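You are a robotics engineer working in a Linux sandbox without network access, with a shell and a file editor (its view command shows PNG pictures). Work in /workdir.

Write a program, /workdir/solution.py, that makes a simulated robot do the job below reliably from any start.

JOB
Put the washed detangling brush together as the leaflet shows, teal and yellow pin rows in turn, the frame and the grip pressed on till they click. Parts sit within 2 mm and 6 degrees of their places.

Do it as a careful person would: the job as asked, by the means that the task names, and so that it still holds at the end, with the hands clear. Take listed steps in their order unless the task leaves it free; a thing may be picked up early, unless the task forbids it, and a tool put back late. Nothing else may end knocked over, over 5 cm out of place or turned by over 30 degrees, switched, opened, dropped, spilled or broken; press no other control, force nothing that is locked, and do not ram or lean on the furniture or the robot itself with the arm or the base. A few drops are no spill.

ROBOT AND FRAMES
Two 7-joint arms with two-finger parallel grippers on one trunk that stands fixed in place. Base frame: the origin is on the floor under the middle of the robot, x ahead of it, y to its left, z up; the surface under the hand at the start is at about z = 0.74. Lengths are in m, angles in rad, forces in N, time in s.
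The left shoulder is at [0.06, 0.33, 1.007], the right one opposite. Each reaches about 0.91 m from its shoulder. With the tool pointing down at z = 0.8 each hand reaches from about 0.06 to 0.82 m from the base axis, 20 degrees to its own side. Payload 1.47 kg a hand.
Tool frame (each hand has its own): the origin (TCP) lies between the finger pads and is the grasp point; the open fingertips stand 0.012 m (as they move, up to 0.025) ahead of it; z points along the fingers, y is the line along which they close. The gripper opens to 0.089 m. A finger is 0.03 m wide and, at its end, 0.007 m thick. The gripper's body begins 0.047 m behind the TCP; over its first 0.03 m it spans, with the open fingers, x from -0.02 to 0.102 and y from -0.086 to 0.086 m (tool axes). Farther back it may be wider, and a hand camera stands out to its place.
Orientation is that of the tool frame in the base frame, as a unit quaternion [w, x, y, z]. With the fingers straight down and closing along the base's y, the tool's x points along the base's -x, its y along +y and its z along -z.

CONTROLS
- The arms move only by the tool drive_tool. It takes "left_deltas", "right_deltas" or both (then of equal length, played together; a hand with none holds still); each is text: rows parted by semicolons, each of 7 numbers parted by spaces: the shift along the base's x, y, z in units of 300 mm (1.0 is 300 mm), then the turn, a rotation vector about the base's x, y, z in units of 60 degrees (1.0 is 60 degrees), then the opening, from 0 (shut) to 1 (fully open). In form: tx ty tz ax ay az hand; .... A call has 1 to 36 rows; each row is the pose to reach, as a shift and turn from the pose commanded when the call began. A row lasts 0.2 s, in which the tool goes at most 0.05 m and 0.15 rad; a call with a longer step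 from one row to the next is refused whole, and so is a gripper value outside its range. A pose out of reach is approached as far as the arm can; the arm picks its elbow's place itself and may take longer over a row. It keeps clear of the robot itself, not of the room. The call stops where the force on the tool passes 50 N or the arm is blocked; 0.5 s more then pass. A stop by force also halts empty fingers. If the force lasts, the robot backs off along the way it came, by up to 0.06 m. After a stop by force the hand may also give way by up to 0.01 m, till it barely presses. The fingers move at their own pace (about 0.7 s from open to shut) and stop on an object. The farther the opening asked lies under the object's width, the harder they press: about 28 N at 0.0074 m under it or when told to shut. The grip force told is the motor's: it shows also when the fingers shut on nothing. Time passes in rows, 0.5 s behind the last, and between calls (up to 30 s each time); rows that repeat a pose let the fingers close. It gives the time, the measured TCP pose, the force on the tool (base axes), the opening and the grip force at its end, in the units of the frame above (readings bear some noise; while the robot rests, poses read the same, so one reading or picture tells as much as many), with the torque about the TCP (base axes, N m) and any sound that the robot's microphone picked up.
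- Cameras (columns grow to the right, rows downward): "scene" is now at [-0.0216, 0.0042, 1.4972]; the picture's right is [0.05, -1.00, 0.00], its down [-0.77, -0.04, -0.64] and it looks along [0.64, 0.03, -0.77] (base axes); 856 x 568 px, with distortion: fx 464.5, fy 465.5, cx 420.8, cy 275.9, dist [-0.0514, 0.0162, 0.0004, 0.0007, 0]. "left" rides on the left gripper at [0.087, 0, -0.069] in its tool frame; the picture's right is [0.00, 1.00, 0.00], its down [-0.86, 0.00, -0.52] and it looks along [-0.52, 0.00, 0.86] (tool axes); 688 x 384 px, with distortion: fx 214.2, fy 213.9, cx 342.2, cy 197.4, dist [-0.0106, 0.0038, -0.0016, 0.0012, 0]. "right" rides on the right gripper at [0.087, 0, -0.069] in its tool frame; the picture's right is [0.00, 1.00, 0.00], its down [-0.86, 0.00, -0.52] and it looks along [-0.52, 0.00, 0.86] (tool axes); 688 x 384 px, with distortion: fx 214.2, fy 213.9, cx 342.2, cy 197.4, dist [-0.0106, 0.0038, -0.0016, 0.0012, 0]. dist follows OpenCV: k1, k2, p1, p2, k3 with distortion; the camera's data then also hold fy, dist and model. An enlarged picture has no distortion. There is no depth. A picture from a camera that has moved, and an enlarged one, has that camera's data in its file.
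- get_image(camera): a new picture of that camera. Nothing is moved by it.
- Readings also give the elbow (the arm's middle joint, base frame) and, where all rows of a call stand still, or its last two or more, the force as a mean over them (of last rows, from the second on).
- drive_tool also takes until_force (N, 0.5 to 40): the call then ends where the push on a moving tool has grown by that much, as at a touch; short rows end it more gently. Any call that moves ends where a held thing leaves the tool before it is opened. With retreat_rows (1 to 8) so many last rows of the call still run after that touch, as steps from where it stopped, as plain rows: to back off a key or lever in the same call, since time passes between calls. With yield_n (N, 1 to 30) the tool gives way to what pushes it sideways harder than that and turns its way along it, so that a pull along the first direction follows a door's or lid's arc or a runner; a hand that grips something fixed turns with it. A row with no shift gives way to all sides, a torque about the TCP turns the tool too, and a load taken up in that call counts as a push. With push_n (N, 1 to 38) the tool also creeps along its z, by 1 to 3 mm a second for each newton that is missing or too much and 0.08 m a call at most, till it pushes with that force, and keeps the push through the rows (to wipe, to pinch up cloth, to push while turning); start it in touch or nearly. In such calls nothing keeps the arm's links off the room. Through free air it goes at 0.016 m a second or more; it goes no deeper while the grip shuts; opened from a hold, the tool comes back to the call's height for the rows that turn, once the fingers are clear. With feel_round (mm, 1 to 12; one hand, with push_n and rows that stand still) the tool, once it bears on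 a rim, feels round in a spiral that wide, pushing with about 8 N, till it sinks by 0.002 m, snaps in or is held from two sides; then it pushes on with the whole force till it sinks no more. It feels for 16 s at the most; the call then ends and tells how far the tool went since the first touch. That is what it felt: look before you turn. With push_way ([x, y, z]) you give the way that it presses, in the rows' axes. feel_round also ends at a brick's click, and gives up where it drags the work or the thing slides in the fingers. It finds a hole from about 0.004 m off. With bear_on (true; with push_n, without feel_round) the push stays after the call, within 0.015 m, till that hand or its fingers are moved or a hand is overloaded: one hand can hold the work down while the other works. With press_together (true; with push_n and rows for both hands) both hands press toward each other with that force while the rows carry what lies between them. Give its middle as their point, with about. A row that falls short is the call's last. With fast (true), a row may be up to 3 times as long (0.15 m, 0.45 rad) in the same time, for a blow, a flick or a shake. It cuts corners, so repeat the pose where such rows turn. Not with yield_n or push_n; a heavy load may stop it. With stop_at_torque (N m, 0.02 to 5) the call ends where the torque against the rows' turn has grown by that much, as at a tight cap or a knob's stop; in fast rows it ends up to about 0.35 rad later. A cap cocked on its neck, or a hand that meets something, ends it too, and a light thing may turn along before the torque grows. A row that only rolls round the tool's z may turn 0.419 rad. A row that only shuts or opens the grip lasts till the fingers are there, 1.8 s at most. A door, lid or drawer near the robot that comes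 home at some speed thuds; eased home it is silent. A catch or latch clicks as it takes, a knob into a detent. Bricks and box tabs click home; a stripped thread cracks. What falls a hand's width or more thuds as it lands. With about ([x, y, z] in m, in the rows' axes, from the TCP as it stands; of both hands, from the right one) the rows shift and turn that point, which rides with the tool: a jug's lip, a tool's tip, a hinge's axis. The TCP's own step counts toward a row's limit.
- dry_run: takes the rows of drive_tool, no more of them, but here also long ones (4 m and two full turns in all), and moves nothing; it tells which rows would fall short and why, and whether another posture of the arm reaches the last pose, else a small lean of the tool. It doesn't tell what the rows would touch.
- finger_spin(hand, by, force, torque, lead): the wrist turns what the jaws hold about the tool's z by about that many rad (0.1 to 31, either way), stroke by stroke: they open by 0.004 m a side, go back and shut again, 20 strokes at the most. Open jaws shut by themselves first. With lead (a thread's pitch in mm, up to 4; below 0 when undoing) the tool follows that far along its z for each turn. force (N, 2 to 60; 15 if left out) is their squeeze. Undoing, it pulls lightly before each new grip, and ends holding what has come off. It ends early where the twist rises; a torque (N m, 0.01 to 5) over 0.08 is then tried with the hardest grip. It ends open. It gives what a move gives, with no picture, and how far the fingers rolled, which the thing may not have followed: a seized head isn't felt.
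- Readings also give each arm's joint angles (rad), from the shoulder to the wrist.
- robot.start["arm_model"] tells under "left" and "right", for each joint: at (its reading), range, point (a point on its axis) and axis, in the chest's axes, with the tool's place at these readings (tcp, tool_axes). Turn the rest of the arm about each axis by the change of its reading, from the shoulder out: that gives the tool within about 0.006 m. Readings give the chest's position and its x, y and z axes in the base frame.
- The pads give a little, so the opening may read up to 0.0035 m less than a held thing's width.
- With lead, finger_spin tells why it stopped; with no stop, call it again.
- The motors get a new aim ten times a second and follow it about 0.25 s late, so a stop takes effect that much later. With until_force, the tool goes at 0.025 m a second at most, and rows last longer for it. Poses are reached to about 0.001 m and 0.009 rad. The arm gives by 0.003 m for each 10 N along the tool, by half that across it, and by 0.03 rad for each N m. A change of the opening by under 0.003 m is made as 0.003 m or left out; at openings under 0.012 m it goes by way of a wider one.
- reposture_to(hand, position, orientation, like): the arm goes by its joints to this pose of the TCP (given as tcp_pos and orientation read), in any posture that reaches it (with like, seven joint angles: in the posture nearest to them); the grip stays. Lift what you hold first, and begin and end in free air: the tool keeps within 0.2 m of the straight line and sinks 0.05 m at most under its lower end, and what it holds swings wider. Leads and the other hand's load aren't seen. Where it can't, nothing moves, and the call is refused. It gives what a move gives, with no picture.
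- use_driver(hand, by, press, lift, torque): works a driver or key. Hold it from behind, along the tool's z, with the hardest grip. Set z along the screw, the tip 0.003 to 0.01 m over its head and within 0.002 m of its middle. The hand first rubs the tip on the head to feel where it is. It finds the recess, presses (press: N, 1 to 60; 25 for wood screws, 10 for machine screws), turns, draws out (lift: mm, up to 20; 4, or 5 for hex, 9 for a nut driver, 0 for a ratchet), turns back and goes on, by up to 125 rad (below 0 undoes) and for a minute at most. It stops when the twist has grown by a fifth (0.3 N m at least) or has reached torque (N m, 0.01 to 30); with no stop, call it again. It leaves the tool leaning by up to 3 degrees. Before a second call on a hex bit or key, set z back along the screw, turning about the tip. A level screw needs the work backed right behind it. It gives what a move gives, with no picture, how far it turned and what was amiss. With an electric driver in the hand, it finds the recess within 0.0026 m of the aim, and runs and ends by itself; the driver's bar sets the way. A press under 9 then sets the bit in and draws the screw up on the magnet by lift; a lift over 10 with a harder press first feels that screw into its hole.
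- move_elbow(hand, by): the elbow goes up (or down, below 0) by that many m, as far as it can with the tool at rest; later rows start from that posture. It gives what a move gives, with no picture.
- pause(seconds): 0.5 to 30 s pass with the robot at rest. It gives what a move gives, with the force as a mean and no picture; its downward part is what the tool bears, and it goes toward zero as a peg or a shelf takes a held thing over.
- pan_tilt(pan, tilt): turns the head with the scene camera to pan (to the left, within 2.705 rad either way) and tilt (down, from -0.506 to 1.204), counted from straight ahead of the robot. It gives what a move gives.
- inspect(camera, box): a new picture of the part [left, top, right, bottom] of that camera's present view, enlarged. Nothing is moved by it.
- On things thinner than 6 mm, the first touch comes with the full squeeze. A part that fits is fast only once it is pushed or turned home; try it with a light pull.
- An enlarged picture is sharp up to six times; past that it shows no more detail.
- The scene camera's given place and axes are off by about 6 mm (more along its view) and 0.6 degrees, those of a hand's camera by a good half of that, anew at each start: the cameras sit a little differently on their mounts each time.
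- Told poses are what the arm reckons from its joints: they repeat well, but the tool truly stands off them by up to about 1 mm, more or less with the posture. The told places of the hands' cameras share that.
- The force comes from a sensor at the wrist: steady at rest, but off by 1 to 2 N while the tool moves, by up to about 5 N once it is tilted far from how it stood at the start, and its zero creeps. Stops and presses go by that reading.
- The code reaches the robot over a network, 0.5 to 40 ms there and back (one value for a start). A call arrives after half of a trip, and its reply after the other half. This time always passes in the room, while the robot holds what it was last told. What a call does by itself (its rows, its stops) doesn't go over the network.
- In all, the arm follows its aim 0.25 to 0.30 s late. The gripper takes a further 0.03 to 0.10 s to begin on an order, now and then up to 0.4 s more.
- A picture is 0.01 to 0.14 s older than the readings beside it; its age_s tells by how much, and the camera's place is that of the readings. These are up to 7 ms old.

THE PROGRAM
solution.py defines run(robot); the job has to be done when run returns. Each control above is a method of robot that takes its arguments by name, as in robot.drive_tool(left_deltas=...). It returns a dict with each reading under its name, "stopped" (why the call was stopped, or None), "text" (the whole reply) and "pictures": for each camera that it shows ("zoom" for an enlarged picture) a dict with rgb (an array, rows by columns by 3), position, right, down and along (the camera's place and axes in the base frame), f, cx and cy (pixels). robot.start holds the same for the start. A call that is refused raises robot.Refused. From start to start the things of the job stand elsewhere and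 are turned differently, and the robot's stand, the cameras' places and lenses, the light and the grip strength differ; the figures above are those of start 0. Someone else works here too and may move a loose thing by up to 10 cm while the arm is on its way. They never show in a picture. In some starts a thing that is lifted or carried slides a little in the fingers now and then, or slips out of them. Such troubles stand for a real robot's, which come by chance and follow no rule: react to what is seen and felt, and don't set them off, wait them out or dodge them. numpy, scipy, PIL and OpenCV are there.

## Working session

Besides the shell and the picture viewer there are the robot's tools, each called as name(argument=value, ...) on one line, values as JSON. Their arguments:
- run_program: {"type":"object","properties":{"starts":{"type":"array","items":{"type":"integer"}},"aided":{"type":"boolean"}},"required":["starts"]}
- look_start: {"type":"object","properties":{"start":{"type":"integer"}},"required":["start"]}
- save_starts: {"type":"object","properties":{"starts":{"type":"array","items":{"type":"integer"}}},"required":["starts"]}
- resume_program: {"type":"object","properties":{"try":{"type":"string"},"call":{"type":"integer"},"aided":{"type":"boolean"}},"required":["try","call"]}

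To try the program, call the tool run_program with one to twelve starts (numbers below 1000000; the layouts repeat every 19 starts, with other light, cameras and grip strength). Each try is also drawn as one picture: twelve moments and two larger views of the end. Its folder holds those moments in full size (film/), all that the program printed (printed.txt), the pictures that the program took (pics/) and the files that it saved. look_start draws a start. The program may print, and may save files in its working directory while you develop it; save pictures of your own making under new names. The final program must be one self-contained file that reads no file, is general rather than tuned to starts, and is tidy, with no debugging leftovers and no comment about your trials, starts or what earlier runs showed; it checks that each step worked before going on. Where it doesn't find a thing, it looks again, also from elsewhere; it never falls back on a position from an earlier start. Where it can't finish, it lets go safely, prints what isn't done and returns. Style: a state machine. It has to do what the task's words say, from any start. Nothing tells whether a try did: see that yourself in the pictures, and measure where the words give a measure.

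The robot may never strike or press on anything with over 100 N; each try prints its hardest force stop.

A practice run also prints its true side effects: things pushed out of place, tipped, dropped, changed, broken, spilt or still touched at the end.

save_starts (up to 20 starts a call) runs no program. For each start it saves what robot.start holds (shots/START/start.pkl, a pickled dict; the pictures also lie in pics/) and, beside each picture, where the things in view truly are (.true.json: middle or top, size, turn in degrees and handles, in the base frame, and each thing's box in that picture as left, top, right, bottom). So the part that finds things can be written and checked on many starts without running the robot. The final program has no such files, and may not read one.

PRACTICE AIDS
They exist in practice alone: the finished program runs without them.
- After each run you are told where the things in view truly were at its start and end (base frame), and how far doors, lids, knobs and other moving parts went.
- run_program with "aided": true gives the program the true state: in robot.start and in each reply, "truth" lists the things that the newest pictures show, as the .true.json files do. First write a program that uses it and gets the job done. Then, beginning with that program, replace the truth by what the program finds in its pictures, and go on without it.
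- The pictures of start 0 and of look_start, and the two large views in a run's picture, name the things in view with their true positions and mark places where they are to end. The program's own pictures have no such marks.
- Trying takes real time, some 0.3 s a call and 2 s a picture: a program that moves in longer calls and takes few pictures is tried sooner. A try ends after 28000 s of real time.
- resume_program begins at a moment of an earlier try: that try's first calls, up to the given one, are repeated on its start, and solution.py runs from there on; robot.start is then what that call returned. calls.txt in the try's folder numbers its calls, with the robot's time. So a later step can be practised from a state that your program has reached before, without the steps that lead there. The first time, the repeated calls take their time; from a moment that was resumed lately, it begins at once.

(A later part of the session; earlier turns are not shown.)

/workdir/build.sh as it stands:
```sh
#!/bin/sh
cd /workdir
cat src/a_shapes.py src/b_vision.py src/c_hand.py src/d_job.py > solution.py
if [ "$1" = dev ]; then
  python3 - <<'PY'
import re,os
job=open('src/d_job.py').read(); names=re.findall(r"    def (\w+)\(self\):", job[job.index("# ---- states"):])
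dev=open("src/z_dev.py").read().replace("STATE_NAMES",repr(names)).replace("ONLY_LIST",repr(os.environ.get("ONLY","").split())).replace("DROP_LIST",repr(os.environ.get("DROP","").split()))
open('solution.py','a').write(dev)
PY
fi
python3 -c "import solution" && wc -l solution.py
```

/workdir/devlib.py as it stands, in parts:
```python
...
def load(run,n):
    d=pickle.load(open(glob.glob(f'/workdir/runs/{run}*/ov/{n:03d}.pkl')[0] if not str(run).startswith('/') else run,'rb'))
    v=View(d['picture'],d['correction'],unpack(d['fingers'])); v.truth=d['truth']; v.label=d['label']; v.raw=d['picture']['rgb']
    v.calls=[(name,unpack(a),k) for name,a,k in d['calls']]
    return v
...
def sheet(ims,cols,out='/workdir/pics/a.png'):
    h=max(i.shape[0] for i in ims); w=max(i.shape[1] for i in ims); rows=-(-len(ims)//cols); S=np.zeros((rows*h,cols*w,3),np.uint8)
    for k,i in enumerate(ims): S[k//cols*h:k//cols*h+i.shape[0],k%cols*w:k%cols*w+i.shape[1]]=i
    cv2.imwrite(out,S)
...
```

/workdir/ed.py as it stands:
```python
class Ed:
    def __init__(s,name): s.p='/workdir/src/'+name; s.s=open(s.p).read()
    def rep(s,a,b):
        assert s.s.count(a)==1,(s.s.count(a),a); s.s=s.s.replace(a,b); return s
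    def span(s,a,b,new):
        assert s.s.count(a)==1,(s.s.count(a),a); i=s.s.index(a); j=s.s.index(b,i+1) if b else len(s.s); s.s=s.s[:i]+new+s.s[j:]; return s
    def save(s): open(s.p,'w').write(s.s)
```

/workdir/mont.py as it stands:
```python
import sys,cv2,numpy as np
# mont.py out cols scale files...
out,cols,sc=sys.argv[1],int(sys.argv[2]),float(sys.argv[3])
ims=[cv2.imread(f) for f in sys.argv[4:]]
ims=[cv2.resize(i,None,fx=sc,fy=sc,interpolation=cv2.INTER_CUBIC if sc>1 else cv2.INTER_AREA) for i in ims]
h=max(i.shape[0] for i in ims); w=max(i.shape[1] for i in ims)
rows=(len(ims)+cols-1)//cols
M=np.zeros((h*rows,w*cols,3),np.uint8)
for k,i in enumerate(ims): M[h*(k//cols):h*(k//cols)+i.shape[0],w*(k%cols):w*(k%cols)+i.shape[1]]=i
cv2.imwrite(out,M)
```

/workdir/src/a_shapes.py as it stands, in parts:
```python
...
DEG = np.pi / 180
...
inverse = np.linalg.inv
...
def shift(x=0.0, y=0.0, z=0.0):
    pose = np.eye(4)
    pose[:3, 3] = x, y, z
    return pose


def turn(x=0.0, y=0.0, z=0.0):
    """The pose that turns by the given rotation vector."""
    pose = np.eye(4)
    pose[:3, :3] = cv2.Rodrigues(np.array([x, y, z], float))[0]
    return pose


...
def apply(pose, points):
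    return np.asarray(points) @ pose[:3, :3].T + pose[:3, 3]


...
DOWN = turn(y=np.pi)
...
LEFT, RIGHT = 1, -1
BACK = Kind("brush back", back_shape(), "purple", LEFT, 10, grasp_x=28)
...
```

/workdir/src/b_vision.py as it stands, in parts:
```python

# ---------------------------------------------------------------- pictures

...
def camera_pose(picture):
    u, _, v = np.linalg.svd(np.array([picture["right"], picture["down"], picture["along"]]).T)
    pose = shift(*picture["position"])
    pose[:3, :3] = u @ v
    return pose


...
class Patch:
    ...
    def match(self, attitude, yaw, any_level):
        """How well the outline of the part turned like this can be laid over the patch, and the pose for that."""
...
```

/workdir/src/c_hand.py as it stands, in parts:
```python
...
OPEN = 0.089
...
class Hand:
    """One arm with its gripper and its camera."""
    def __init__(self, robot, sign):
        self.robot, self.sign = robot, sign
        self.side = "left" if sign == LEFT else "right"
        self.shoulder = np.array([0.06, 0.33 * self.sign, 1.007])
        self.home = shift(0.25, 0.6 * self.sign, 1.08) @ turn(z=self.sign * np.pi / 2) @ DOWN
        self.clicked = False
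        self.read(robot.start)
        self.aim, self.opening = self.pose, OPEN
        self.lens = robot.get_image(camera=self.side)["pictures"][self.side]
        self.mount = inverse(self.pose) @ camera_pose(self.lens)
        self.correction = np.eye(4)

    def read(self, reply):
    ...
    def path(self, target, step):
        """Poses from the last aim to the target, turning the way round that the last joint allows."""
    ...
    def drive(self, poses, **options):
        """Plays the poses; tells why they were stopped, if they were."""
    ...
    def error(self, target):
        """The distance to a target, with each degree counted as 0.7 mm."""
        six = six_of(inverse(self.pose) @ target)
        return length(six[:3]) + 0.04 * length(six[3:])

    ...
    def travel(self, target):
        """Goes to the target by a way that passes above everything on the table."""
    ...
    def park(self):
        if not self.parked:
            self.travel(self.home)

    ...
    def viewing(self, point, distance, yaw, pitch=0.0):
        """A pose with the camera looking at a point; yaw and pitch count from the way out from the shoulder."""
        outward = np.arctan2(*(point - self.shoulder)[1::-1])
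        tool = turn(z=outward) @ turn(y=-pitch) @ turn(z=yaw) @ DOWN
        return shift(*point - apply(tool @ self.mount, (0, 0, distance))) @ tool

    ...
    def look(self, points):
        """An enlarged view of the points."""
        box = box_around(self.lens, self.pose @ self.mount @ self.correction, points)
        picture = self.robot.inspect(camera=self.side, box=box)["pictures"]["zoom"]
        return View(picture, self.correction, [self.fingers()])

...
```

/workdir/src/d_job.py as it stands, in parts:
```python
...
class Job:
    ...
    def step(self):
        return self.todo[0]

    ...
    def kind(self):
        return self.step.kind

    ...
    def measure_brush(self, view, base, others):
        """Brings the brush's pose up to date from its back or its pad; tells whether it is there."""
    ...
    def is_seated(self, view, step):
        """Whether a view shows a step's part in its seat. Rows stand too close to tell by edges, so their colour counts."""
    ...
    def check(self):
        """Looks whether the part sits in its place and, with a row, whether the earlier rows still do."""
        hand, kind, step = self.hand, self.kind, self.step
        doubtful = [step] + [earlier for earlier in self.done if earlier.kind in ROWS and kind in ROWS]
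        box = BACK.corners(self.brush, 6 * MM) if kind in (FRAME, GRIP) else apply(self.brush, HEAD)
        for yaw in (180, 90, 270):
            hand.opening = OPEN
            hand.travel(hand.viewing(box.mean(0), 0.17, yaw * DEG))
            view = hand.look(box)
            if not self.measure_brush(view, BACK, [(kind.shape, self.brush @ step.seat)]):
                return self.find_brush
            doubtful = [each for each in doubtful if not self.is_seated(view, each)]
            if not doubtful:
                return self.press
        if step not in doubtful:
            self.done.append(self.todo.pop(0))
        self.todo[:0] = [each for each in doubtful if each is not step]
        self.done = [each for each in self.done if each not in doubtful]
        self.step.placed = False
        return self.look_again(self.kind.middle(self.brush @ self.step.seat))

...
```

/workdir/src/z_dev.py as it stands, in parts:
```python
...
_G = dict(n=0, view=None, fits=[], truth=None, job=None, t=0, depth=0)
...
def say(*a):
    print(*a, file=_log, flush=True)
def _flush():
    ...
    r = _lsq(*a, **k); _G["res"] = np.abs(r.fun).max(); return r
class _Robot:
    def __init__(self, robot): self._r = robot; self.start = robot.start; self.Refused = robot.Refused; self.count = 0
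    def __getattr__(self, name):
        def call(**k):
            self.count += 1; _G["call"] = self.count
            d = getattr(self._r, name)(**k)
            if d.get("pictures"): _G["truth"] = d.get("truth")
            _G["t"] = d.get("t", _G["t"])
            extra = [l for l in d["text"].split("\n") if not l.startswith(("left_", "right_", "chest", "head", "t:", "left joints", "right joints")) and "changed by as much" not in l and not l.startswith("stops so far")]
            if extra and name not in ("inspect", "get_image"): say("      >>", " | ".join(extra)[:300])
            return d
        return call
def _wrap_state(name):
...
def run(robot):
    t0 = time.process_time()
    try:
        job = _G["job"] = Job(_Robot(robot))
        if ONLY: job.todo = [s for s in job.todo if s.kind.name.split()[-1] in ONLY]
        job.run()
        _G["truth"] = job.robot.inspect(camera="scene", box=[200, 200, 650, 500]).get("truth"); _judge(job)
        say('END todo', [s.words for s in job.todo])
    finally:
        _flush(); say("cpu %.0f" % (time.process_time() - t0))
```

View /workdir/runs/019_start13/film.png

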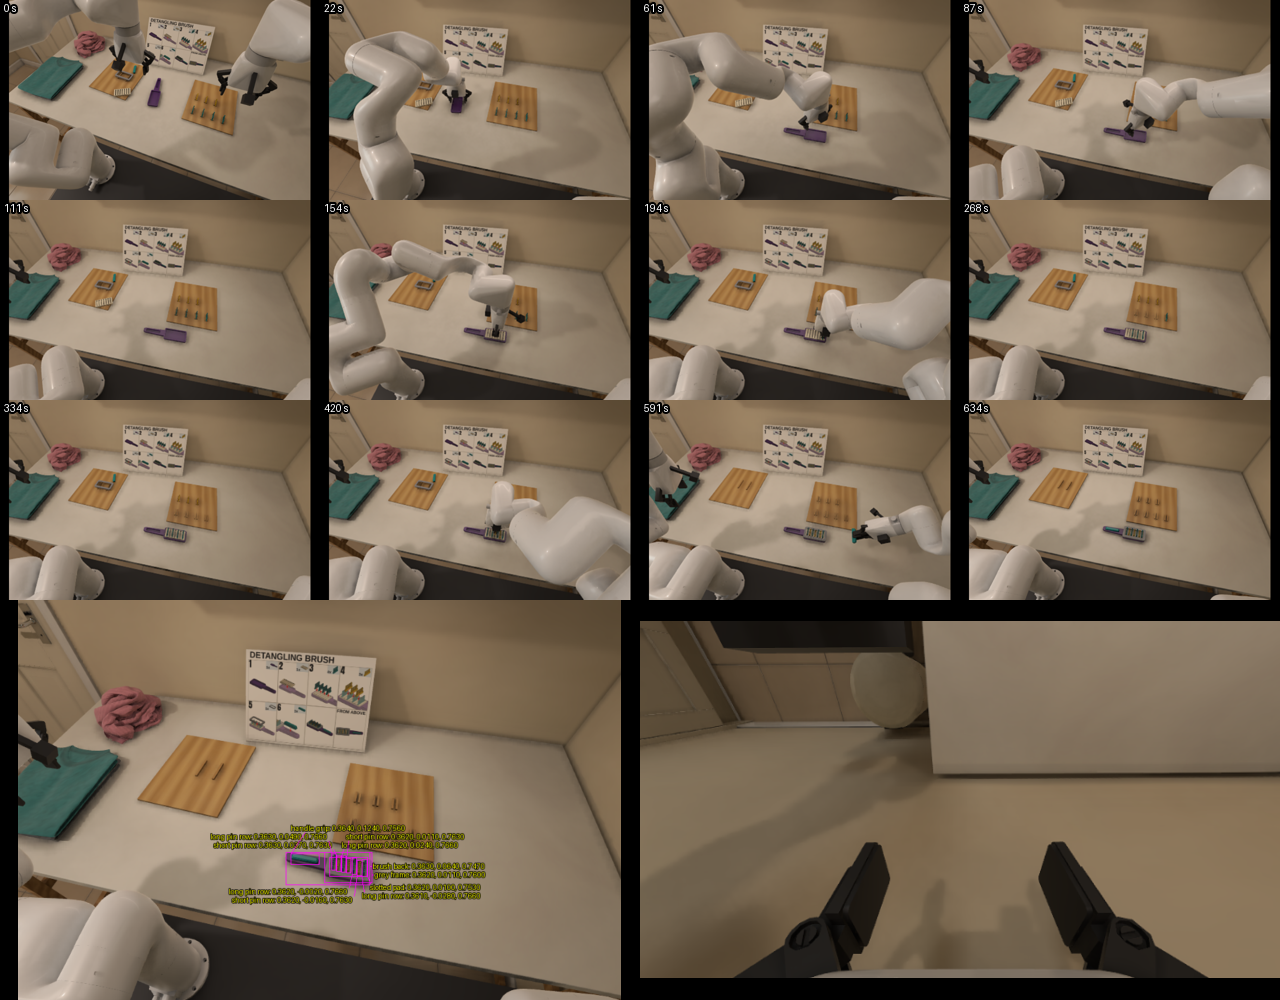

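```bash
cd /workdir && sed -i 's/not l.startswith("stops so far")/not l.startswith(("stops so far", "hardest press"))/' src/z_dev.py && cat > summ.py <<'EOF'
import sys,glob,re
for d in sorted(glob.glob('/workdir/runs/%s_start*'%sys.argv[1]),key=lambda d:int(d.split('start')[-1])):
    try: L=open(d+'/log.txt').read().split('\n')
    except FileNotFoundError: print(d,'no log'); continue
    st=[(i,re.match(r'\s*(\d+) c(\d+) (\w+) \[(.*)\] try (\d*)',l)) for i,l in enumerate(L)]; st=[(i,m) for i,m in st if m]
    print('==',d.split('/')[-1],'t',st[-1][1][1],'|',' '.join(l[:130] for l in L if l.startswith(('END','JUDGE','ELBOW'))),'| snaps',sum('heard: snap' in l for l in L))
    seen={}; n=0
    for (i,a),(j,b) in zip(st,st[1:]):
        ev=[l.strip()[:90] for l in L[i:j] if ('!!' in l and 'stopped in' not in l) or ('>>' in l and 'heard: snap' not in l and '>> hardest' not in l)]
        key=(a[3],a[4],b[3],str(ev)[:12])
        if not ((a[4]==b[4] and a[5]!=b[5]) or ev): continue
        seen[key]=seen.get(key,0)+1
        if seen[key]<=2:
            n+=1
            if n<=int((sys.argv+[14])[2]): print(('   L%d c%s %s [%s] -> %s %s '%(i+1,a[2],a[3],a[4].replace('pin row in slot ','')[:9],b[3],b[5])+'; '.join(ev).replace('the commanded pose is now the measured one','').replace('stopped in ',''))[:150])
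    if n>int((sys.argv+[14])[2]): print('   ... %d more'%(n-int((sys.argv+[14])[2])))
EOF
sed -n 66,72p runs/019_start13/calls.txt | cut -c1-220; sed -n 28,32p runs/019_start13/log.txt | cut -c1-330
python3 - <<'EOF'
import pickle,numpy as np
for s in range(19):
    d=pickle.load(open(f'/workdir/shots/{s}/start.pkl','rb'))
    print(s,np.round(d['right_tcp_pos'],2),np.round(d['right_elbow'],2),np.round(d['left_tcp_pos'],2),np.round(d['left_elbow'],2))
EOF
```

```text
66 92.8 s drive_tool
67 94.0 s drive_tool
68 94.0 s inspect
69 96.0 s drive_tool
70 99.7 s drive_tool
71 100.6 s drive_tool
72 102.5 s drive_tool
   94 c68 FIND [pad in the back] try 0 right gap 88.7
      >> the right forearm leant on something, up to 32 N | stopped in row 16 (right hand): the arm was blocked; the commanded pose is now the measured one
      !! Trouble stopped in row 16 (right hand): the arm was blocked; the commanded pose is now the measured one
  100 c70 RECOVER [pad in the back] try 1 right gap 88.7
      >> the right forearm leant on something, up to 27 N | stopped in row 2 (right hand): the arm was blocked; the commanded pose is now the measured one
0 [ 0.38 -0.26  1.08] [ 0.05 -0.51  1.25] [0.43 0.17 1.03] [0.05 0.35 1.3 ]
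1 [ 0.42 -0.19  1.  ] [ 0.08 -0.44  1.28] [0.43 0.16 1.04] [0.05 0.35 1.3 ]
2 [ 0.44 -0.15  0.99] [ 0.09 -0.4   1.29] [0.43 0.17 1.06] [0.05 0.36 1.3 ]
3 [ 0.42 -0.2   1.08] [ 0.08 -0.45  1.28] [0.43 0.18 1.06] [0.04 0.36 1.3 ]
4 [ 0.57 -0.25  1.  ] [ 0.2  -0.46  1.24] [0.37 0.12 1.07] [0.05 0.39 1.3 ]
5 [ 0.42 -0.2   1.04] [ 0.08 -0.46  1.28] [0.46 0.27 1.04] [0.07 0.44 1.28]
6 [ 0.58 -0.2   0.98] [ 0.23 -0.45  1.22] [0.42 0.2  1.09] [0.02 0.37 1.3 ]
7 [ 0.43 -0.17  1.06] [ 0.09 -0.43  1.29] [0.44 0.15 0.99] [0.07 0.34 1.3 ]
8 [ 0.44 -0.16  0.99] [ 0.09 -0.4   1.29] [0.55 0.31 1.01] [0.17 0.5  1.22]
9 [ 0.44 -0.15  1.07] [ 0.1  -0.41  1.29] [0.43 0.28 1.02] [0.02 0.37 1.3 ]
10 [ 0.45 -0.1   0.99] [ 0.09 -0.31  1.3 ] [0.45 0.37 1.09] [0.07 0.19 1.27]
11 [ 0.43 -0.16  1.05] [ 0.1  -0.42  1.29] [0.41 0.22 1.08] [0.01 0.38 1.3 ]
12 [ 0.44 -0.15  1.03] [ 0.09 -0.41  1.29] [0.33 0.63 1.04] [0.05 0.3  1.3 ]
13 [ 0.38 -0.1   1.09] [ 0.04 -0.37  1.3 ] [0.37 0.27 1.09] [0.01 0.48 1.26]
14 [ 0.42 -0.2   1.05] [ 0.08 -0.46  1.27] [0.43 0.17 1.05] [0.05 0.36 1.3 ]
15 [ 0.51 -0.08  1.03] [ 0.14 -0.3   1.29] [0.37 0.28 1.08] [0.06 0.54 1.22]
16 [ 0.43 -0.28  1.05] [ 0.09 -0.53  1.23] [0.51 0.1  0.98] [0.14 0.3  1.29]
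17 [ 0.57 -0.32  1.01] [ 0.17 -0.49  1.24] [0.44 0.15 0.99] [0.06 0.34 1.3 ]
18 [ 0.46 -0.07  1.01] [ 0.1 -0.3  1.3] [0.38 0.27 1.09] [0.01 0.47 1.27]
```

```bash
cd /workdir && cat > t9.py <<'EOF'
from devlib import *
ims=[]
for s in (13,18,10,15,16,0):
    d=pickle.load(open(f'shots/{s}/start.pkl','rb')); p=d['pictures']['scene']; P=camera_pose(p)
    x,y=np.meshgrid(np.arange(1.05,0.0,-0.005),np.arange(1.1,-1.2,-0.005),indexing='ij')
    loc=apply(inverse(P),np.stack([x,y,0*x+0.74],-1)).reshape(-1,3)
    K=np.array([[p['f'],0,p['cx']],[0,p.get('fy',p['f']),p['cy']],[0,0,1]])
    u=cv2.projectPoints(loc,np.zeros(3),np.zeros(3),K,np.array(p['dist'],float))[0].reshape(*x.shape,2).astype(np.float32)
    im=cv2.remap(np.clip(p['rgb'][...,::-1]*1.3,0,255).astype(np.uint8),u,None,cv2.INTER_LINEAR)
    for yy in (-0.6,-0.8,-1.0,0,0.6,0.8): cv2.line(im,(int((1.1-yy)/.005),0),(int((1.1-yy)/.005),300),(0,0,255),1)
    cv2.putText(im,str(s),(5,20),0,0.6,(255,255,255),2); ims.append(im)
sheet(ims,2)
EOF
python3 t9.py
```

```text
(no output)
```

View /workdir/pics/a.png

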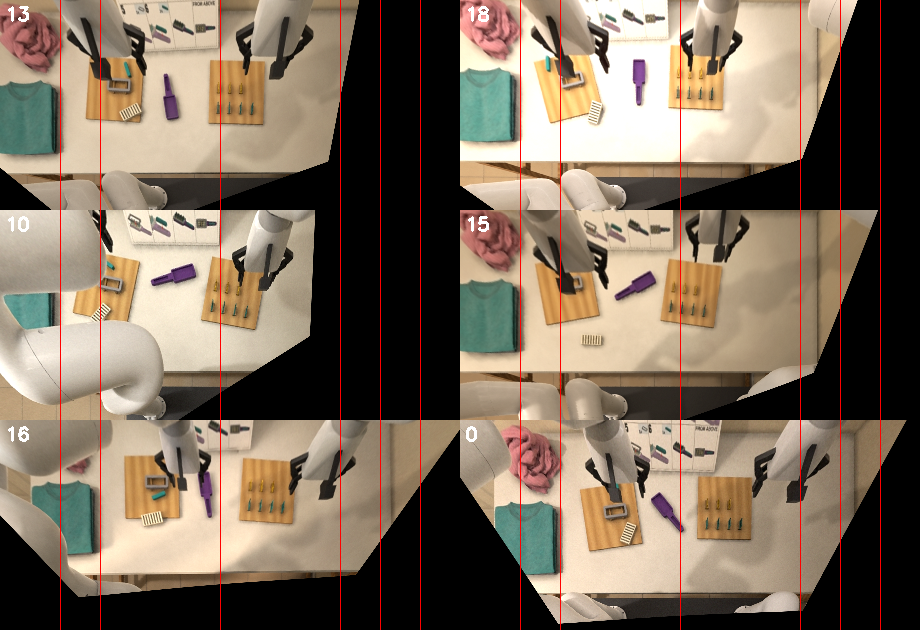

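```bash
cd /workdir && python3 - <<'EOF'
import pickle,numpy as np
d=pickle.load(open('shots/16/start.pkl','rb')); m=d['arm_model']['right']; print(type(m), m.keys() if isinstance(m,dict) else len(m))
print(str(m)[:1500])
EOF
```

```text
<class 'dict'> dict_keys(['at', 'range', 'point', 'axis', 'slides', 'tcp', 'tool_axes'])
{'at': [1.4961, -0.82606, -0.94178, 2.13, -0.63513, 1.57795, -2.40157], 'range': [[-3.05433, 3.05433], [-2.02458, 2.05949], [-3.05433, 3.05433], [-0.05236, 3.15905], [-3.05433, 3.05433], [-1.65806, 3.10669], [-3.05433, 3.05433]], 'point': [[0.06, -0.33, 0.0], [0.06, -0.33, 0.0], [0.0439, -0.5448, 0.1986], [0.0878, -0.5271, 0.2213], [0.3713, -0.3303, 0.286], [0.3713, -0.3303, 0.286], [0.4273, -0.2789, 0.189]], 'axis': [[0.0, 0.0, 1.0], [-0.9972, 0.0746, 0.0], [-0.0549, -0.7333, 0.6777], [-0.5458, 0.5904, 0.5946], [0.7379, 0.6749, 0.0071], [-0.6749, 0.7379, 0.0017], [-0.0012, 0.0013, -1.0]], 'slides': [False, False, False, False, False, False, False], 'tcp': [0.4271, -0.2787, 0.0392], 'tool_axes': [[-1.0, -0.0008, 0.0012], [-0.0007, 1.0, 0.0013], [-0.0012, 0.0013, -1.0]]}
```

```bash
cd /workdir && python3 - <<'EOF'
p='src/z_dev.py'; s=open(p).read()
s=s.replace('''class _Robot:
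''','''def _links(start, d, side):
    m = start["arm_model"][side]; T = np.eye(4); out = []
    for p, a, q0, q in zip(m["point"], m["axis"], m["at"], d[side + "_joint angles"]):
        out.append(apply(T, p)); T = T @ shift(*p) @ turn(*np.multiply(a, q - q0)) @ shift(*-np.array(p))
    P = np.array(out) + [0, 0, 1.007]; fore = P[4] - apply(_axis_pose(start, d, side), (0, 0, 0.3425))
    return np.vstack([P[2:], [P[4] - 0.3425 * _axis_pose(start, d, side)[:3, 2]]])
def _axis_pose(start, d, side):
    m = start["arm_model"][side]; T = np.eye(4)
    for p, a, q0, q in list(zip(m["point"], m["axis"], m["at"], d[side + "_joint angles"]))[:4]:
        T = T @ shift(*p) @ turn(*np.multiply(a, q - q0)) @ shift(*-np.array(p))
    R = np.eye(4); R[:3, 2] = T[:3, :3] @ m["axis"][4]; return R
class _Robot:
''')
s=s.replace("; fore = P[4] - apply(_axis_pose(start, d, side), (0, 0, 0.3425))","")
s=s.replace('''            _G["t"] = d.get("t", _G["t"])
''','''            _G["t"] = d.get("t", _G["t"])
            if "right_joint angles" in d:
                y = _links(self.start, d, "right")[:, 1].min(); _G["y"] = y
                if y < _G.get("ymin", (0,))[0]: _G["ymin"] = (round(y, 3), self.count, _G.get("label", "")[:16])
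''')
s=s.replace('''_flush(); say("cpu''','''_flush(); say("ELBOW", _G.get("ymin")); say("cpu''')
open(p,'w').write(s)
EOF
./build.sh dev; cat >> solution.py <<'EOF'
def run(robot):
    r = _Robot(robot); R = Hand(r, RIGHT); L = Hand(r, LEFT); L.park()
    np.set_printoptions(precision=2)
    def go(tag, T):
        poses = R.path(T, 0.04); ys = []
        for i in range(0, len(poses), 4): R.drive(poses[i:i + 4]); ys.append(_G["y"])
        d = r.pause(seconds=0.5); P = _links(r.start, d, "right")
        say(tag, T[:3, 3], "min y on the way %.3f" % min(ys), "links y", P[:, 1], "x", P[:, 0].min().round(2), "q", np.array(d["right_joint angles"][:4]), "err %.1f" % (R.error(T) * 1e3))
    at = lambda x, y, z, yaw: shift(x, y, z) @ turn(z=yaw * DEG) @ DOWN
    work = at(0.38, 0, 0.85, 200)
    for x, y, z in ((0.45, -0.38, 1.05), (0.38, -0.38, 1.05), (0.45, -0.40, 0.95), (0.52, -0.42, 1.05), (0.34, -0.40, 0.92), (0.3, -0.3, 1.05)):
        go("work", work); go("park", at(x, y, z, 180))
    go("work", work); go("rows", at(0.5, -0.15, 0.85, 180)); go("rows", at(0.56, -0.32, 0.85, 180)); go("spare", at(0.40, -0.17, 0.85, 180)); go("near", at(0.3, -0.2, 0.92, 180))
    go("park", at(0.45, -0.38, 1.05, 180)); d = r.move_elbow(hand="right", by=0.2); say(_links(r.start, d, "right")[:, 1], d["text"][-200:])
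    R.read(d); R.aim = R.pose; go("work", work); go("park", at(0.45, -0.38, 1.05, 180))
EOF
```

```text
1745 solution.py
```

run_program(starts=[16], aided=true)

```text
start 16: the program ran to its end; ended at 111 s after 82 calls; force stops 0; side effects: none; picture: runs/020_start16/film.png
truly, at the start (base frame, m): brush back middle [0.669, 0.052, 0.748], turned -172.0 degrees; slotted pad middle [0.549, 0.323, 0.751], turned 100.0 degrees; long pin row middle [0.608, -0.158, 0.763], turned -95.0 degrees; short pin row middle [0.707, -0.166, 0.76], turned -95.0 degrees; long pin row middle [0.603, -0.213, 0.763], turned -95.0 degrees; short pin row middle [0.703, -0.221, 0.76], turned -95.0 degrees; long pin row middle [0.598, -0.267, 0.763], turned -95.0 degrees; short pin row middle [0.698, -0.276, 0.76], turned -95.0 degrees; long pin row middle [0.594, -0.322, 0.763], turned -95.0 degrees; grey frame middle [0.725, 0.295, 0.759], turned -90.0 degrees; handle grip middle [0.661, 0.288, 0.755], turned -68.0 degrees; parts board middle [0.715, 0.325, 0.747], turned -90.0 degrees; parts board middle [0.69, -0.255, 0.747], turned -95.0 degrees
truly, at the end (base frame, m): brush back middle [0.669, 0.052, 0.748], turned -172.0 degrees; slotted pad middle [0.549, 0.323, 0.751], turned 100.0 degrees; long pin row middle [0.608, -0.158, 0.763], turned -95.0 degrees; short pin row middle [0.707, -0.166, 0.76], turned -95.0 degrees; long pin row middle [0.603, -0.213, 0.763], turned -95.0 degrees; short pin row middle [0.703, -0.221, 0.76], turned -95.0 degrees; long pin row middle [0.598, -0.267, 0.763], turned -95.0 degrees; short pin row middle [0.698, -0.276, 0.76], turned -95.0 degrees; long pin row middle [0.594, -0.322, 0.763], turned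 -95.0 degrees; grey frame middle [0.725, 0.295, 0.759], turned -90.0 degrees; handle grip middle [0.661, 0.288, 0.755], turned -68.0 degrees; parts board middle [0.69, -0.255, 0.747], turned -95.0 degrees
```

```bash
cd /workdir && cut -c1-190 runs/020_start16/log.txt
```

```text
work [0.38 0.   0.85] min y on the way -0.508 links y [-0.28 -0.24 -0.05 -0.05  0.   -0.2 ] x 0.06 q [ 1.51  0.18 -0.72  2.24] err 0.7
park [ 0.45 -0.38  1.05] min y on the way -0.494 links y [-0.47 -0.46 -0.4  -0.4  -0.38 -0.49] x -0.02 q [ 1.06 -0.56 -0.92  2.08] err 1.0
work [0.38 0.   0.85] min y on the way -0.459 links y [-0.28 -0.24 -0.05 -0.05 -0.   -0.2 ] x 0.06 q [ 1.53  0.18 -0.75  2.24] err 1.7
park [ 0.38 -0.38  1.05] min y on the way -0.543 links y [-0.51 -0.51 -0.41 -0.41 -0.38 -0.54] x -0.06 q [ 0.96 -0.83 -0.75  2.25] err 0.9
work [0.38 0.   0.85] min y on the way -0.494 links y [-0.28 -0.24 -0.05 -0.05 -0.   -0.2 ] x 0.06 q [ 1.52  0.18 -0.74  2.24] err 1.2
park [ 0.45 -0.4   0.95] min y on the way -0.490 links y [-0.45 -0.46 -0.42 -0.42 -0.4  -0.49] x -0.01 q [ 1.04 -0.52 -1.09  2.29] err 1.7
work [0.38 0.   0.85] min y on the way -0.447 links y [-0.28 -0.24 -0.05 -0.05 -0.   -0.19] x 0.06 q [ 1.57  0.19 -0.78  2.24] err 1.3
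park [ 0.52 -0.42  1.05] min y on the way -0.442 links y [-0.41 -0.41 -0.42 -0.42 -0.42 -0.43] x 0.04 q [ 1.33 -0.28 -1.36  1.83] err 1.1
work [0.38 0.   0.85] min y on the way -0.436 links y [-0.27 -0.24 -0.05 -0.05 -0.   -0.19] x 0.06 q [ 1.6   0.19 -0.81  2.24] err 0.8
park [ 0.34 -0.4   0.92] min y on the way -0.551 links y [-0.49 -0.51 -0.43 -0.43 -0.4  -0.55] x -0.11 q [ 0.77 -0.95 -0.88  2.66] err 0.9
work [0.38 0.   0.85] min y on the way -0.501 links y [-0.27 -0.23 -0.04 -0.04  0.   -0.19] x 0.05 q [ 1.66  0.21 -0.88  2.24] err 1.2
park [ 0.3  -0.3   1.05] min y on the way -0.584 links y [-0.56 -0.55 -0.35 -0.35 -0.3  -0.58] x -0.06 q [ 1.1  -1.07 -0.55  2.43] err 1.2
work [0.38 0.   0.85] min y on the way -0.523 links y [-0.26 -0.23 -0.04 -0.04  0.   -0.18] x 0.05 q [ 1.72  0.23 -0.94  2.23] err 1.0
rows [ 0.5  -0.15  0.85] min y on the way -0.244 links y [-0.23 -0.22 -0.16 -0.16 -0.15 -0.18] x 0.08 q [ 1.38  0.34 -1.03  2.17] err 1.2
rows [ 0.56 -0.32  0.85] min y on the way -0.321 links y [-0.23 -0.23 -0.3  -0.3  -0.32 -0.21] x 0.13 q [ 0.96  0.45 -1.01  2.06] err 0.5
spare [ 0.4  -0.17  0.85] min y on the way -0.398 links y [-0.4  -0.38 -0.22 -0.22 -0.17 -0.36] x 0.05 q [ 1.47 -0.23 -1.04  2.54] err 0.7
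near [ 0.3  -0.2   0.92] min y on the way -0.528 links y [-0.53 -0.51 -0.26 -0.26 -0.2  -0.51] x -0.02 q [ 1.19 -0.81 -0.64  2.72] err 1.4
park [ 0.45 -0.38  1.05] min y on the way -0.541 links y [-0.5  -0.5  -0.41 -0.41 -0.38 -0.53] x -0.01 q [ 1.21 -0.68 -0.99  2.06] err 0.7
      >> right hand out of reach, approached as far as the arm can: row 1
[-0.38 -0.38 -0.38 -0.38 -0.38 -0.4 ] 979]
right hand out of reach, approached as far as the arm can: row 1
chest position: [-0.0, 0.0, 1.0071]
chest axes: [[1.0, 0.0, 0.0], [0.0, 1.0, 0.0], [0.0, 0.0, 1.0]]
head pan, tilt: [0.079, 0.656]
work [0.38 0.   0.85] min y on the way -0.387 links y [-0.3  -0.26 -0.06 -0.06 -0.   -0.22] x 0.08 q [ 0.84  0.13 -0.05  2.25] err 1.4
park [ 0.45 -0.38  1.05] min y on the way -0.395 links y [-0.38 -0.38 -0.38 -0.38 -0.38 -0.39] x -0.03 q [ 0.5  -0.35 -0.53  2.1 ] err 1.1
```

```bash
cd /workdir && python3 - <<'EOF'
from ed import Ed
Ed('c_hand.py').rep("self.home = shift(0.25, 0.6 * self.sign, 1.08) @ turn(z=self.sign * np.pi / 2) @ DOWN","self.home = shift(0.52, 0.43 * self.sign, 1.07) @ HALF_TURN @ DOWN").save()
EOF
sed -n 305,328p runs/019_start16/log.txt | cut -c1-150; echo; sed -n 280,302p runs/019_start11/log.txt | cut -c1-150
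```

```text
  582 c394 CHECK [frame pressed on] try 0 left gap 72.0
      v96 measure brush back [384.8  55.6 747.1] y89.2 l0.5 s0.79 c0.96 err [-1.2  1.6 -0.9] tilt 0
      v96 measure frame [384.3   1.2 761. ] y89.2 l0.7 s0.86 c1.00 err [-0.7  0.2 -0. ] tilt 0
  586 c398 PRESS [frame pressed on] try 0 left gap 88.8
  599 c405 CHECK [frame pressed on] try 0 left gap 48.0
      v97 measure brush back [387.2  52.8 747.2] y88.9 l0.7 s0.76 c0.91 err [-0.8  0.8  0.2] tilt 0
      v97 measure frame [386.3  -0.9 761.1] y89.0 l0.9 s0.86 c1.00 err [0.3 0.1 0.1] tilt 0
  603 c409 PRESS [frame pressed on] try 0 left gap 88.8
      >> heard: snap
  616 c415 CHECK [frame pressed on] try 0 left gap 47.5
      v98 measure brush back [395.   50.9 746.7] y88.7 l0.1 s0.43 c0.60 err [-1.   1.9 -0.3] tilt 0 BAD
  620 c419 FIND_BRUSH [frame pressed on] try 0 left gap 88.8
      v100 detect brush back [390.6 170.2 739. ] y-86.4 l1.9 s0.51 c0.86 err [ -5.4 121.2  -8. ] tilt 0
  622 c423 CHECK [frame pressed on] try 1 left gap 88.8
      v101 measure brush back [392.5 168.8 747.5] y-86.1 l0.4 s0.29 c0.57 err [ -3.5 119.8   0.5] tilt 0 BAD
  626 c426 FIND_BRUSH [frame pressed on] try 1 left gap 88.8
      v103 detect brush back [395.3  49.4 746.6] y88.5 l0.8 s0.81 c1.00 err [-0.7  0.4 -0.4] tilt 0
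  628 c430 CHECK [frame pressed on] try 2 left gap 88.8
      v104 measure brush back [395.4  50.6 747.1] y88.7 l0.1 s0.55 c0.77 err [-0.6  1.6  0.1] tilt 0
      v104 measure frame [394.5  -3.4 759.9] y88.6 l0.7 s0.82 c1.00 err [-0.5  0.6 -0.1] tilt 0
  632 c433 PRESS [frame pressed on] try 2 left gap 88.8
  632 c433 NEXT_STEP [frame pressed on] try 2 left gap 88.8
  632 c433 FIND [grip pressed in] try 0 left gap 88.8
      v107 detect handle grip [662.  288.7 755.5] y112.7 l90.9 s0.80 c0.99 err [1.  0.7 0.5] tilt 90

  465 c313 PRESS [frame pressed on] try 0 left gap 88.8
  465 c313 NEXT_STEP [frame pressed on] try 0 left gap 88.8
  465 c313 FIND [grip pressed in] try 0 left gap 88.8
      v78 detect handle grip [703.5 457.9 758. ] y96.8 l90.3 s0.83 c0.99 err [0.5 0.9 3. ] tilt 90
  477 c320 PICK [grip pressed in] try 0 left gap 88.8
      grasp left other w16 room 9.0 pitch 0 held [-0.  -8.  21.7] awk 0.1 way 0/0
      v79 detect handle grip [702.5 456.2 755.2] y97.6 l90.2 s0.93 c1.00 err [-0.5 -0.8  0.2] tilt 90
      grasp left other w16 room 9.0 pitch 0 held [-0.  -8.  21.7] awk 0.0 way 0/0
      v80 measure handle grip [702.3 456.2 755.4] y97.6 l90.2 s0.93 c0.99 err [-0.7 -0.8  0.4] tilt 90
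      feel left 6N -> False left [0.2 0.1 0. ] f [-0.7  0.6 -0.3] gap 33.7
  492 c328 CARRY [grip pressed in] try 0 left gap 15.9
  492 c328 LAY_DOWN [grip pressed in] try 0 left gap 15.9
      feel left 4N -> True left [ 0.2 -0.2  8.4] f [-0.6  0.5  0. ] gap 15.9
  504 c334 FIND [grip pressed in] try 1 left gap 35.9
      v83 examine handle grip [381.8 271.8 746.2] y-0.2 l90.4 s0.72 c1.00 err [-1.2 -0.2 -0.8] tilt 90
  513 c344 PICK [grip pressed in] try 1 left gap 88.4
      grasp left passable w69 room 9.0 pitch 0 held [ 8.  -0.  15.5] awk 0.0 way 0/0
      v84 measure handle grip [381.3 271.2 746.3] y-0.1 l90.9 s0.77 c0.99 err [-1.7 -0.8 -0.7] tilt 90
      feel left 6N -> False left [ 0.2  0.4 -0.1] f [-0.7  0.3 -0.7] gap 88.4
  531 c352 CARRY [grip pressed in] try 1 left gap 69.2
  531 c352 HAND_OVER [grip pressed in] try 1 left gap 69.2
      v85 measure handle grip [ 382.7 -167.7  830.2] y-0.6 l46.0 s0.78 c0.99 err [0.7 0.3 0.2] tilt 44
      feel right 5N -> False left [-0.1  0.5  0. ] f [-0.6  0.9 -0.9] gap 25.9
```

```bash
cd /workdir && python3 mont.py pics/a.png 3 0.6 runs/019_start16/ov/098.jpg runs/019_start16/ov/100.jpg runs/019_start16/ov/103.jpg; grep -h -A1 "CHECK \[frame\|CHECK \[grip" runs/019_start{6,11,14,16}/log.txt | grep "measure brush" | cut -c7-100
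```

```text
v78 measure brush back [385.5  51.6 746.6] y89.1 l0.1 s0.68 c0.80 err [ 0.5 -1.4 -1.4] tilt 0
v79 measure brush back [386.6  49.5 746.7] y89.0 l0.0 s0.58 c0.72 err [ 0.6 -1.5 -1.3] tilt 0
v80 measure brush back [385.7  49.5 746.6] y88.9 l0.1 s0.67 c0.80 err [ 0.7 -0.5 -0.4] tilt 0
v89 measure brush back [385.2  51.4 747.3] y89.2 l0.1 s0.58 c0.92 err [ 0.2 -0.6  0.3] tilt 0
v90 measure brush back [386.3  53.6 747.7] y89.0 l0.1 s0.60 c0.91 err [ 0.3 -0.4  0.7] tilt 0
v74 measure brush back [382.   56.8 746.8] y89.7 l0.2 s0.75 c0.95 err [-1.   0.8 -1.2] tilt 0
v75 measure brush back [381.6  55.6 747.1] y89.5 l0.2 s0.64 c0.82 err [-1.4  0.6  0.1] tilt 0
v88 measure brush back [383.1  57.1 747.8] y89.4 l0.2 s0.65 c0.92 err [0.1 1.1 0.8] tilt 0
v89 measure brush back [386.8  61.2 747.9] y89.0 l0.1 s0.61 c0.81 err [-0.2  1.2  0.9] tilt 0
v74 measure brush back [384.   55.2 746.6] y89.2 l0.2 s0.76 c0.97 err [-1.   2.2 -0.4] tilt 0
v75 measure brush back [386.   54.1 746.7] y89.0 l0.1 s0.53 c0.70 err [-1.   1.1 -0.3] tilt 0
v88 measure brush back [387.6  53.9 747.5] y89.4 l0.1 s0.67 c0.96 err [0.6 0.9 0.5] tilt 0
v89 measure brush back [389.3  57.4 747.6] y88.8 l0.1 s0.65 c0.89 err [0.3 0.4 0.6] tilt 0
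v96 measure brush back [384.8  55.6 747.1] y89.2 l0.5 s0.79 c0.96 err [-1.2  1.6 -0.9] tilt 0
v97 measure brush back [387.2  52.8 747.2] y88.9 l0.7 s0.76 c0.91 err [-0.8  0.8  0.2] tilt 0
v98 measure brush back [395.   50.9 746.7] y88.7 l0.1 s0.43 c0.60 err [-1.   1.9 -0.3] tilt 0 
v101 measure brush back [392.5 168.8 747.5] y-86.1 l0.4 s0.29 c0.57 err [ -3.5 119.8   0.5] ti
v104 measure brush back [395.4  50.6 747.1] y88.7 l0.1 s0.55 c0.77 err [-0.6  1.6  0.1] tilt 0
v113 measure brush back [395.8  50.9 746.8] y88.8 l0.2 s0.60 c0.94 err [-0.2  0.9 -0.2] tilt 0
v114 measure brush back [396.5  54.4 747. ] y88.8 l0.3 s0.58 c0.90 err [-0.5  0.4 -0. ] tilt 0
```

View /workdir/pics/a.png

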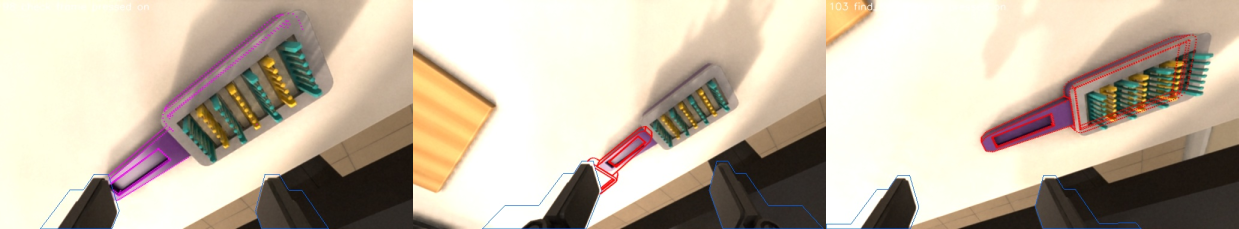

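```bash
cd /workdir && python3 - <<'EOF'
from ed import Ed
e=Ed('d_job.py')
e.rep("""        for yaw in (180, 90, 270):
            hand.opening = OPEN
            hand.travel(hand.viewing(box.mean(0), 0.17, yaw * DEG))
            view = hand.look(box)
            if not self.measure_brush(view, BACK, [(kind.shape, self.brush @ step.seat)]):
                return self.find_brush
            doubtful = [each for each in doubtful if not self.is_seated(view, each)]
            if not doubtful:
                return self.press
""","""        found = False
        for yaw in (180, 90, 270):
            hand.opening = OPEN
            hand.travel(hand.viewing(box.mean(0), 0.17, yaw * DEG))
            view = hand.look(box)
            if self.measure_brush(view, BACK, [(kind.shape, self.brush @ step.seat)]):
                found, doubtful = True, [each for each in doubtful if not self.is_seated(view, each)]
            if not doubtful:
                return self.press
        if not found:
            return self.find_brush
""").save()
EOF
DROP="row" ONLY="back pad row" ./build.sh dev
```

```text
1747 solution.py
```

run_program(starts=[13,18,15,10], aided=true)

```text
start 13: the program ran to its end; ended at 1053 s after 719 calls; force stops 0; side effects: none; picture: runs/021_start13/film.png
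truly, at the start (base frame, m): brush back middle [0.562, 0.255, 0.748], turned 9.0 degrees; slotted pad middle [0.481, 0.442, 0.753], turned -63.0 degrees; long pin row middle [0.497, 0.016, 0.763], turned -92.0 degrees; short pin row middle [0.597, 0.013, 0.76], turned -92.0 degrees; long pin row middle [0.495, -0.039, 0.763], turned -92.0 degrees; short pin row middle [0.595, -0.042, 0.76], turned -92.0 degrees; long pin row middle [0.494, -0.094, 0.763], turned -92.0 degrees; short pin row middle [0.594, -0.097, 0.76], turned -92.0 degrees; long pin row middle [0.492, -0.149, 0.763], turned -92.0 degrees; grey frame middle [0.61, 0.496, 0.759], turned -94.0 degrees; handle grip middle [0.689, 0.458, 0.755], turned -162.0 degrees; parts board middle [0.584, -0.077, 0.747], turned -92.0 degrees
truly, at the end (base frame, m): brush back middle [0.382, 0.063, 0.748], turned 90.0 degrees; slotted pad middle [0.382, 0.009, 0.753], turned -91.0 degrees; long pin row middle [0.382, 0.048, 0.766], turned -91.0 degrees; short pin row middle [0.597, 0.013, 0.76], turned -92.0 degrees; long pin row middle [0.382, -0.004, 0.766], turned -91.0 degrees; short pin row middle [0.352, -0.186, 0.742], turned 96.0 degrees; long pin row middle [0.381, -0.03, 0.766], turned -91.0 degrees; short pin row middle [0.35, -0.165, 0.745], turned 91.0 degrees; long pin row middle [0.382, 0.022, 0.766], turned -91.0 degrees; grey frame middle [0.61, 0.496, 0.759], turned -94.0 degrees; handle grip middle [0.689, 0.458, 0.755], turned -162.0 degrees; parts board middle [0.602, 0.526, 0.747], turned -94.0 degrees
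Not done: yellow pin row in slot 2; yellow pin row in slot 4; yellow pin row in slot 6

start 18: the program ran to its end; ended at 1570 s after 1001 calls; force stops 0; side effects: none; picture: runs/021_start18/film.png
truly, at the start (base frame, m): brush back middle [0.628, 0.206, 0.748], turned 179.0 degrees; slotted pad middle [0.474, 0.419, 0.752], turned -18.0 degrees; long pin row middle [0.571, 0.014, 0.763], turned -92.0 degrees; short pin row middle [0.671, 0.011, 0.76], turned -92.0 degrees; long pin row middle [0.569, -0.041, 0.763], turned -92.0 degrees; short pin row middle [0.669, -0.044, 0.76], turned -92.0 degrees; long pin row middle [0.568, -0.096, 0.763], turned -92.0 degrees; short pin row middle [0.668, -0.099, 0.76], turned -92.0 degrees; long pin row middle [0.566, -0.151, 0.763], turned -92.0 degrees; grey frame middle [0.628, 0.529, 0.759], turned -75.0 degrees; handle grip middle [0.71, 0.649, 0.755], turned -177.0 degrees; parts board middle [0.658, -0.079, 0.747], turned -92.0 degrees
truly, at the end (base frame, m): brush back middle [0.387, 0.058, 0.748], turned 89.0 degrees; slotted pad middle [0.386, 0.004, 0.753], turned -91.0 degrees; long pin row middle [0.387, 0.044, 0.767], turned -91.0 degrees; short pin row middle [0.674, 0.012, 0.76], turned -92.0 degrees; long pin row middle [0.386, -0.035, 0.767], turned -91.0 degrees; short pin row middle [0.399, -0.168, 0.742], turned 91.0 degrees; long pin row middle [0.386, -0.009, 0.767], turned -91.0 degrees; short pin row middle [0.669, -0.098, 0.76], turned -92.0 degrees; long pin row middle [0.387, 0.017, 0.767], turned -91.0 degrees; grey frame middle [0.628, 0.529, 0.759], turned -75.0 degrees; handle grip middle [0.71, 0.649, 0.755], turned -177.0 degrees; parts board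 middle [0.611, 0.555, 0.747], turned -75.0 degrees
Not done: yellow pin row in slot 2; yellow pin row in slot 4; yellow pin row in slot 6

start 15: the program ran to its end; ended at 1754 s after 1205 calls; force stops 0; side effects: none; picture: runs/021_start15/film.png
truly, at the start (base frame, m): brush back middle [0.654, 0.232, 0.748], turned 120.0 degrees; slotted pad middle [0.393, 0.447, 0.745], turned -93.0 degrees; long pin row middle [0.551, 0.052, 0.763], turned -98.0 degrees; short pin row middle [0.65, 0.038, 0.76], turned -98.0 degrees; long pin row middle [0.543, -0.003, 0.763], turned -98.0 degrees; short pin row middle [0.642, -0.017, 0.76], turned -98.0 degrees; long pin row middle [0.536, -0.057, 0.763], turned -98.0 degrees; short pin row middle [0.635, -0.071, 0.76], turned -98.0 degrees; long pin row middle [0.528, -0.112, 0.763], turned -98.0 degrees; grey frame middle [0.661, 0.541, 0.759], turned -80.0 degrees; handle grip middle [0.766, 0.619, 0.755], turned -3.0 degrees; parts board middle [0.628, -0.05, 0.747], turned -98.0 degrees
truly, at the end (base frame, m): brush back middle [0.382, 0.049, 0.748], turned 90.0 degrees; slotted pad middle [0.382, -0.005, 0.753], turned 89.0 degrees; long pin row middle [0.382, 0.034, 0.766], turned 89.0 degrees; short pin row middle [0.39, -0.166, 0.752], turned -88.0 degrees; long pin row middle [0.398, -0.169, 0.756], turned 92.0 degrees; short pin row middle [0.382, -0.005, 0.763], turned 89.0 degrees; long pin row middle [0.382, -0.018, 0.766], turned 89.0 degrees; short pin row middle [0.382, -0.03, 0.763], turned -91.0 degrees; long pin row middle [0.381, -0.044, 0.766], turned 89.0 degrees; grey frame middle [0.661, 0.541, 0.759], turned -80.0 degrees; handle grip middle [0.766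, 0.619, 0.755], turned -3.0 degrees; parts board middle [0.646, 0.569, 0.747], turned -80.0 degrees
Not done: yellow pin row in slot 6

start 10: the program ran to its end; ended at 620 s after 303 calls; force stops 0; side effects: none; picture: runs/021_start10/film.png
truly, at the start (base frame, m): brush back middle [0.693, 0.233, 0.748], turned 107.0 degrees; slotted pad middle [0.506, 0.578, 0.753], turned -41.0 degrees; long pin row middle [0.544, 0.042, 0.763], turned -100.0 degrees; short pin row middle [0.643, 0.024, 0.76], turned -100.0 degrees; long pin row middle [0.535, -0.012, 0.763], turned -100.0 degrees; short pin row middle [0.633, -0.03, 0.76], turned -100.0 degrees; long pin row middle [0.525, -0.066, 0.763], turned -100.0 degrees; short pin row middle [0.623, -0.084, 0.76], turned -100.0 degrees; long pin row middle [0.515, -0.12, 0.763], turned -100.0 degrees; grey frame middle [0.649, 0.529, 0.759], turned -102.0 degrees; handle grip middle [0.748, 0.546, 0.755], turned 55.0 degrees; parts board middle [0.617, -0.062, 0.747], turned -100.0 degrees; parts board middle [0.646, 0.56, 0.747], turned -102.0 degrees
truly, at the end (base frame, m): brush back middle [0.44, 0.052, 0.748], turned 88.0 degrees; slotted pad middle [0.479, 0.131, 0.745], turned -89.0 degrees; long pin row middle [0.559, 0.042, 0.763], turned -103.0 degrees; short pin row middle [0.656, 0.021, 0.76], turned -103.0 degrees; long pin row middle [0.547, -0.011, 0.763], turned -103.0 degrees; short pin row middle [0.645, -0.033, 0.76], turned -103.0 degrees; long pin row middle [0.536, -0.065, 0.763], turned -103.0 degrees; short pin row middle [0.633, -0.087, 0.76], turned -103.0 degrees; long pin row middle [0.524, -0.119, 0.763], turned -103.0 degrees; grey frame middle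 [0.649, 0.529, 0.759], turned -102.0 degrees; handle grip middle [0.748, 0.546, 0.755], turned 55.0 degrees; parts board middle [0.646, 0.56, 0.747], turned -102.0 degrees
Not done: pad in the back; teal pin row in slot 1; teal pin row in slot 3; teal pin row in slot 5; teal pin row in slot 7; yellow pin row in slot 2; yellow pin row in slot 4; yellow pin row in slot 6
```

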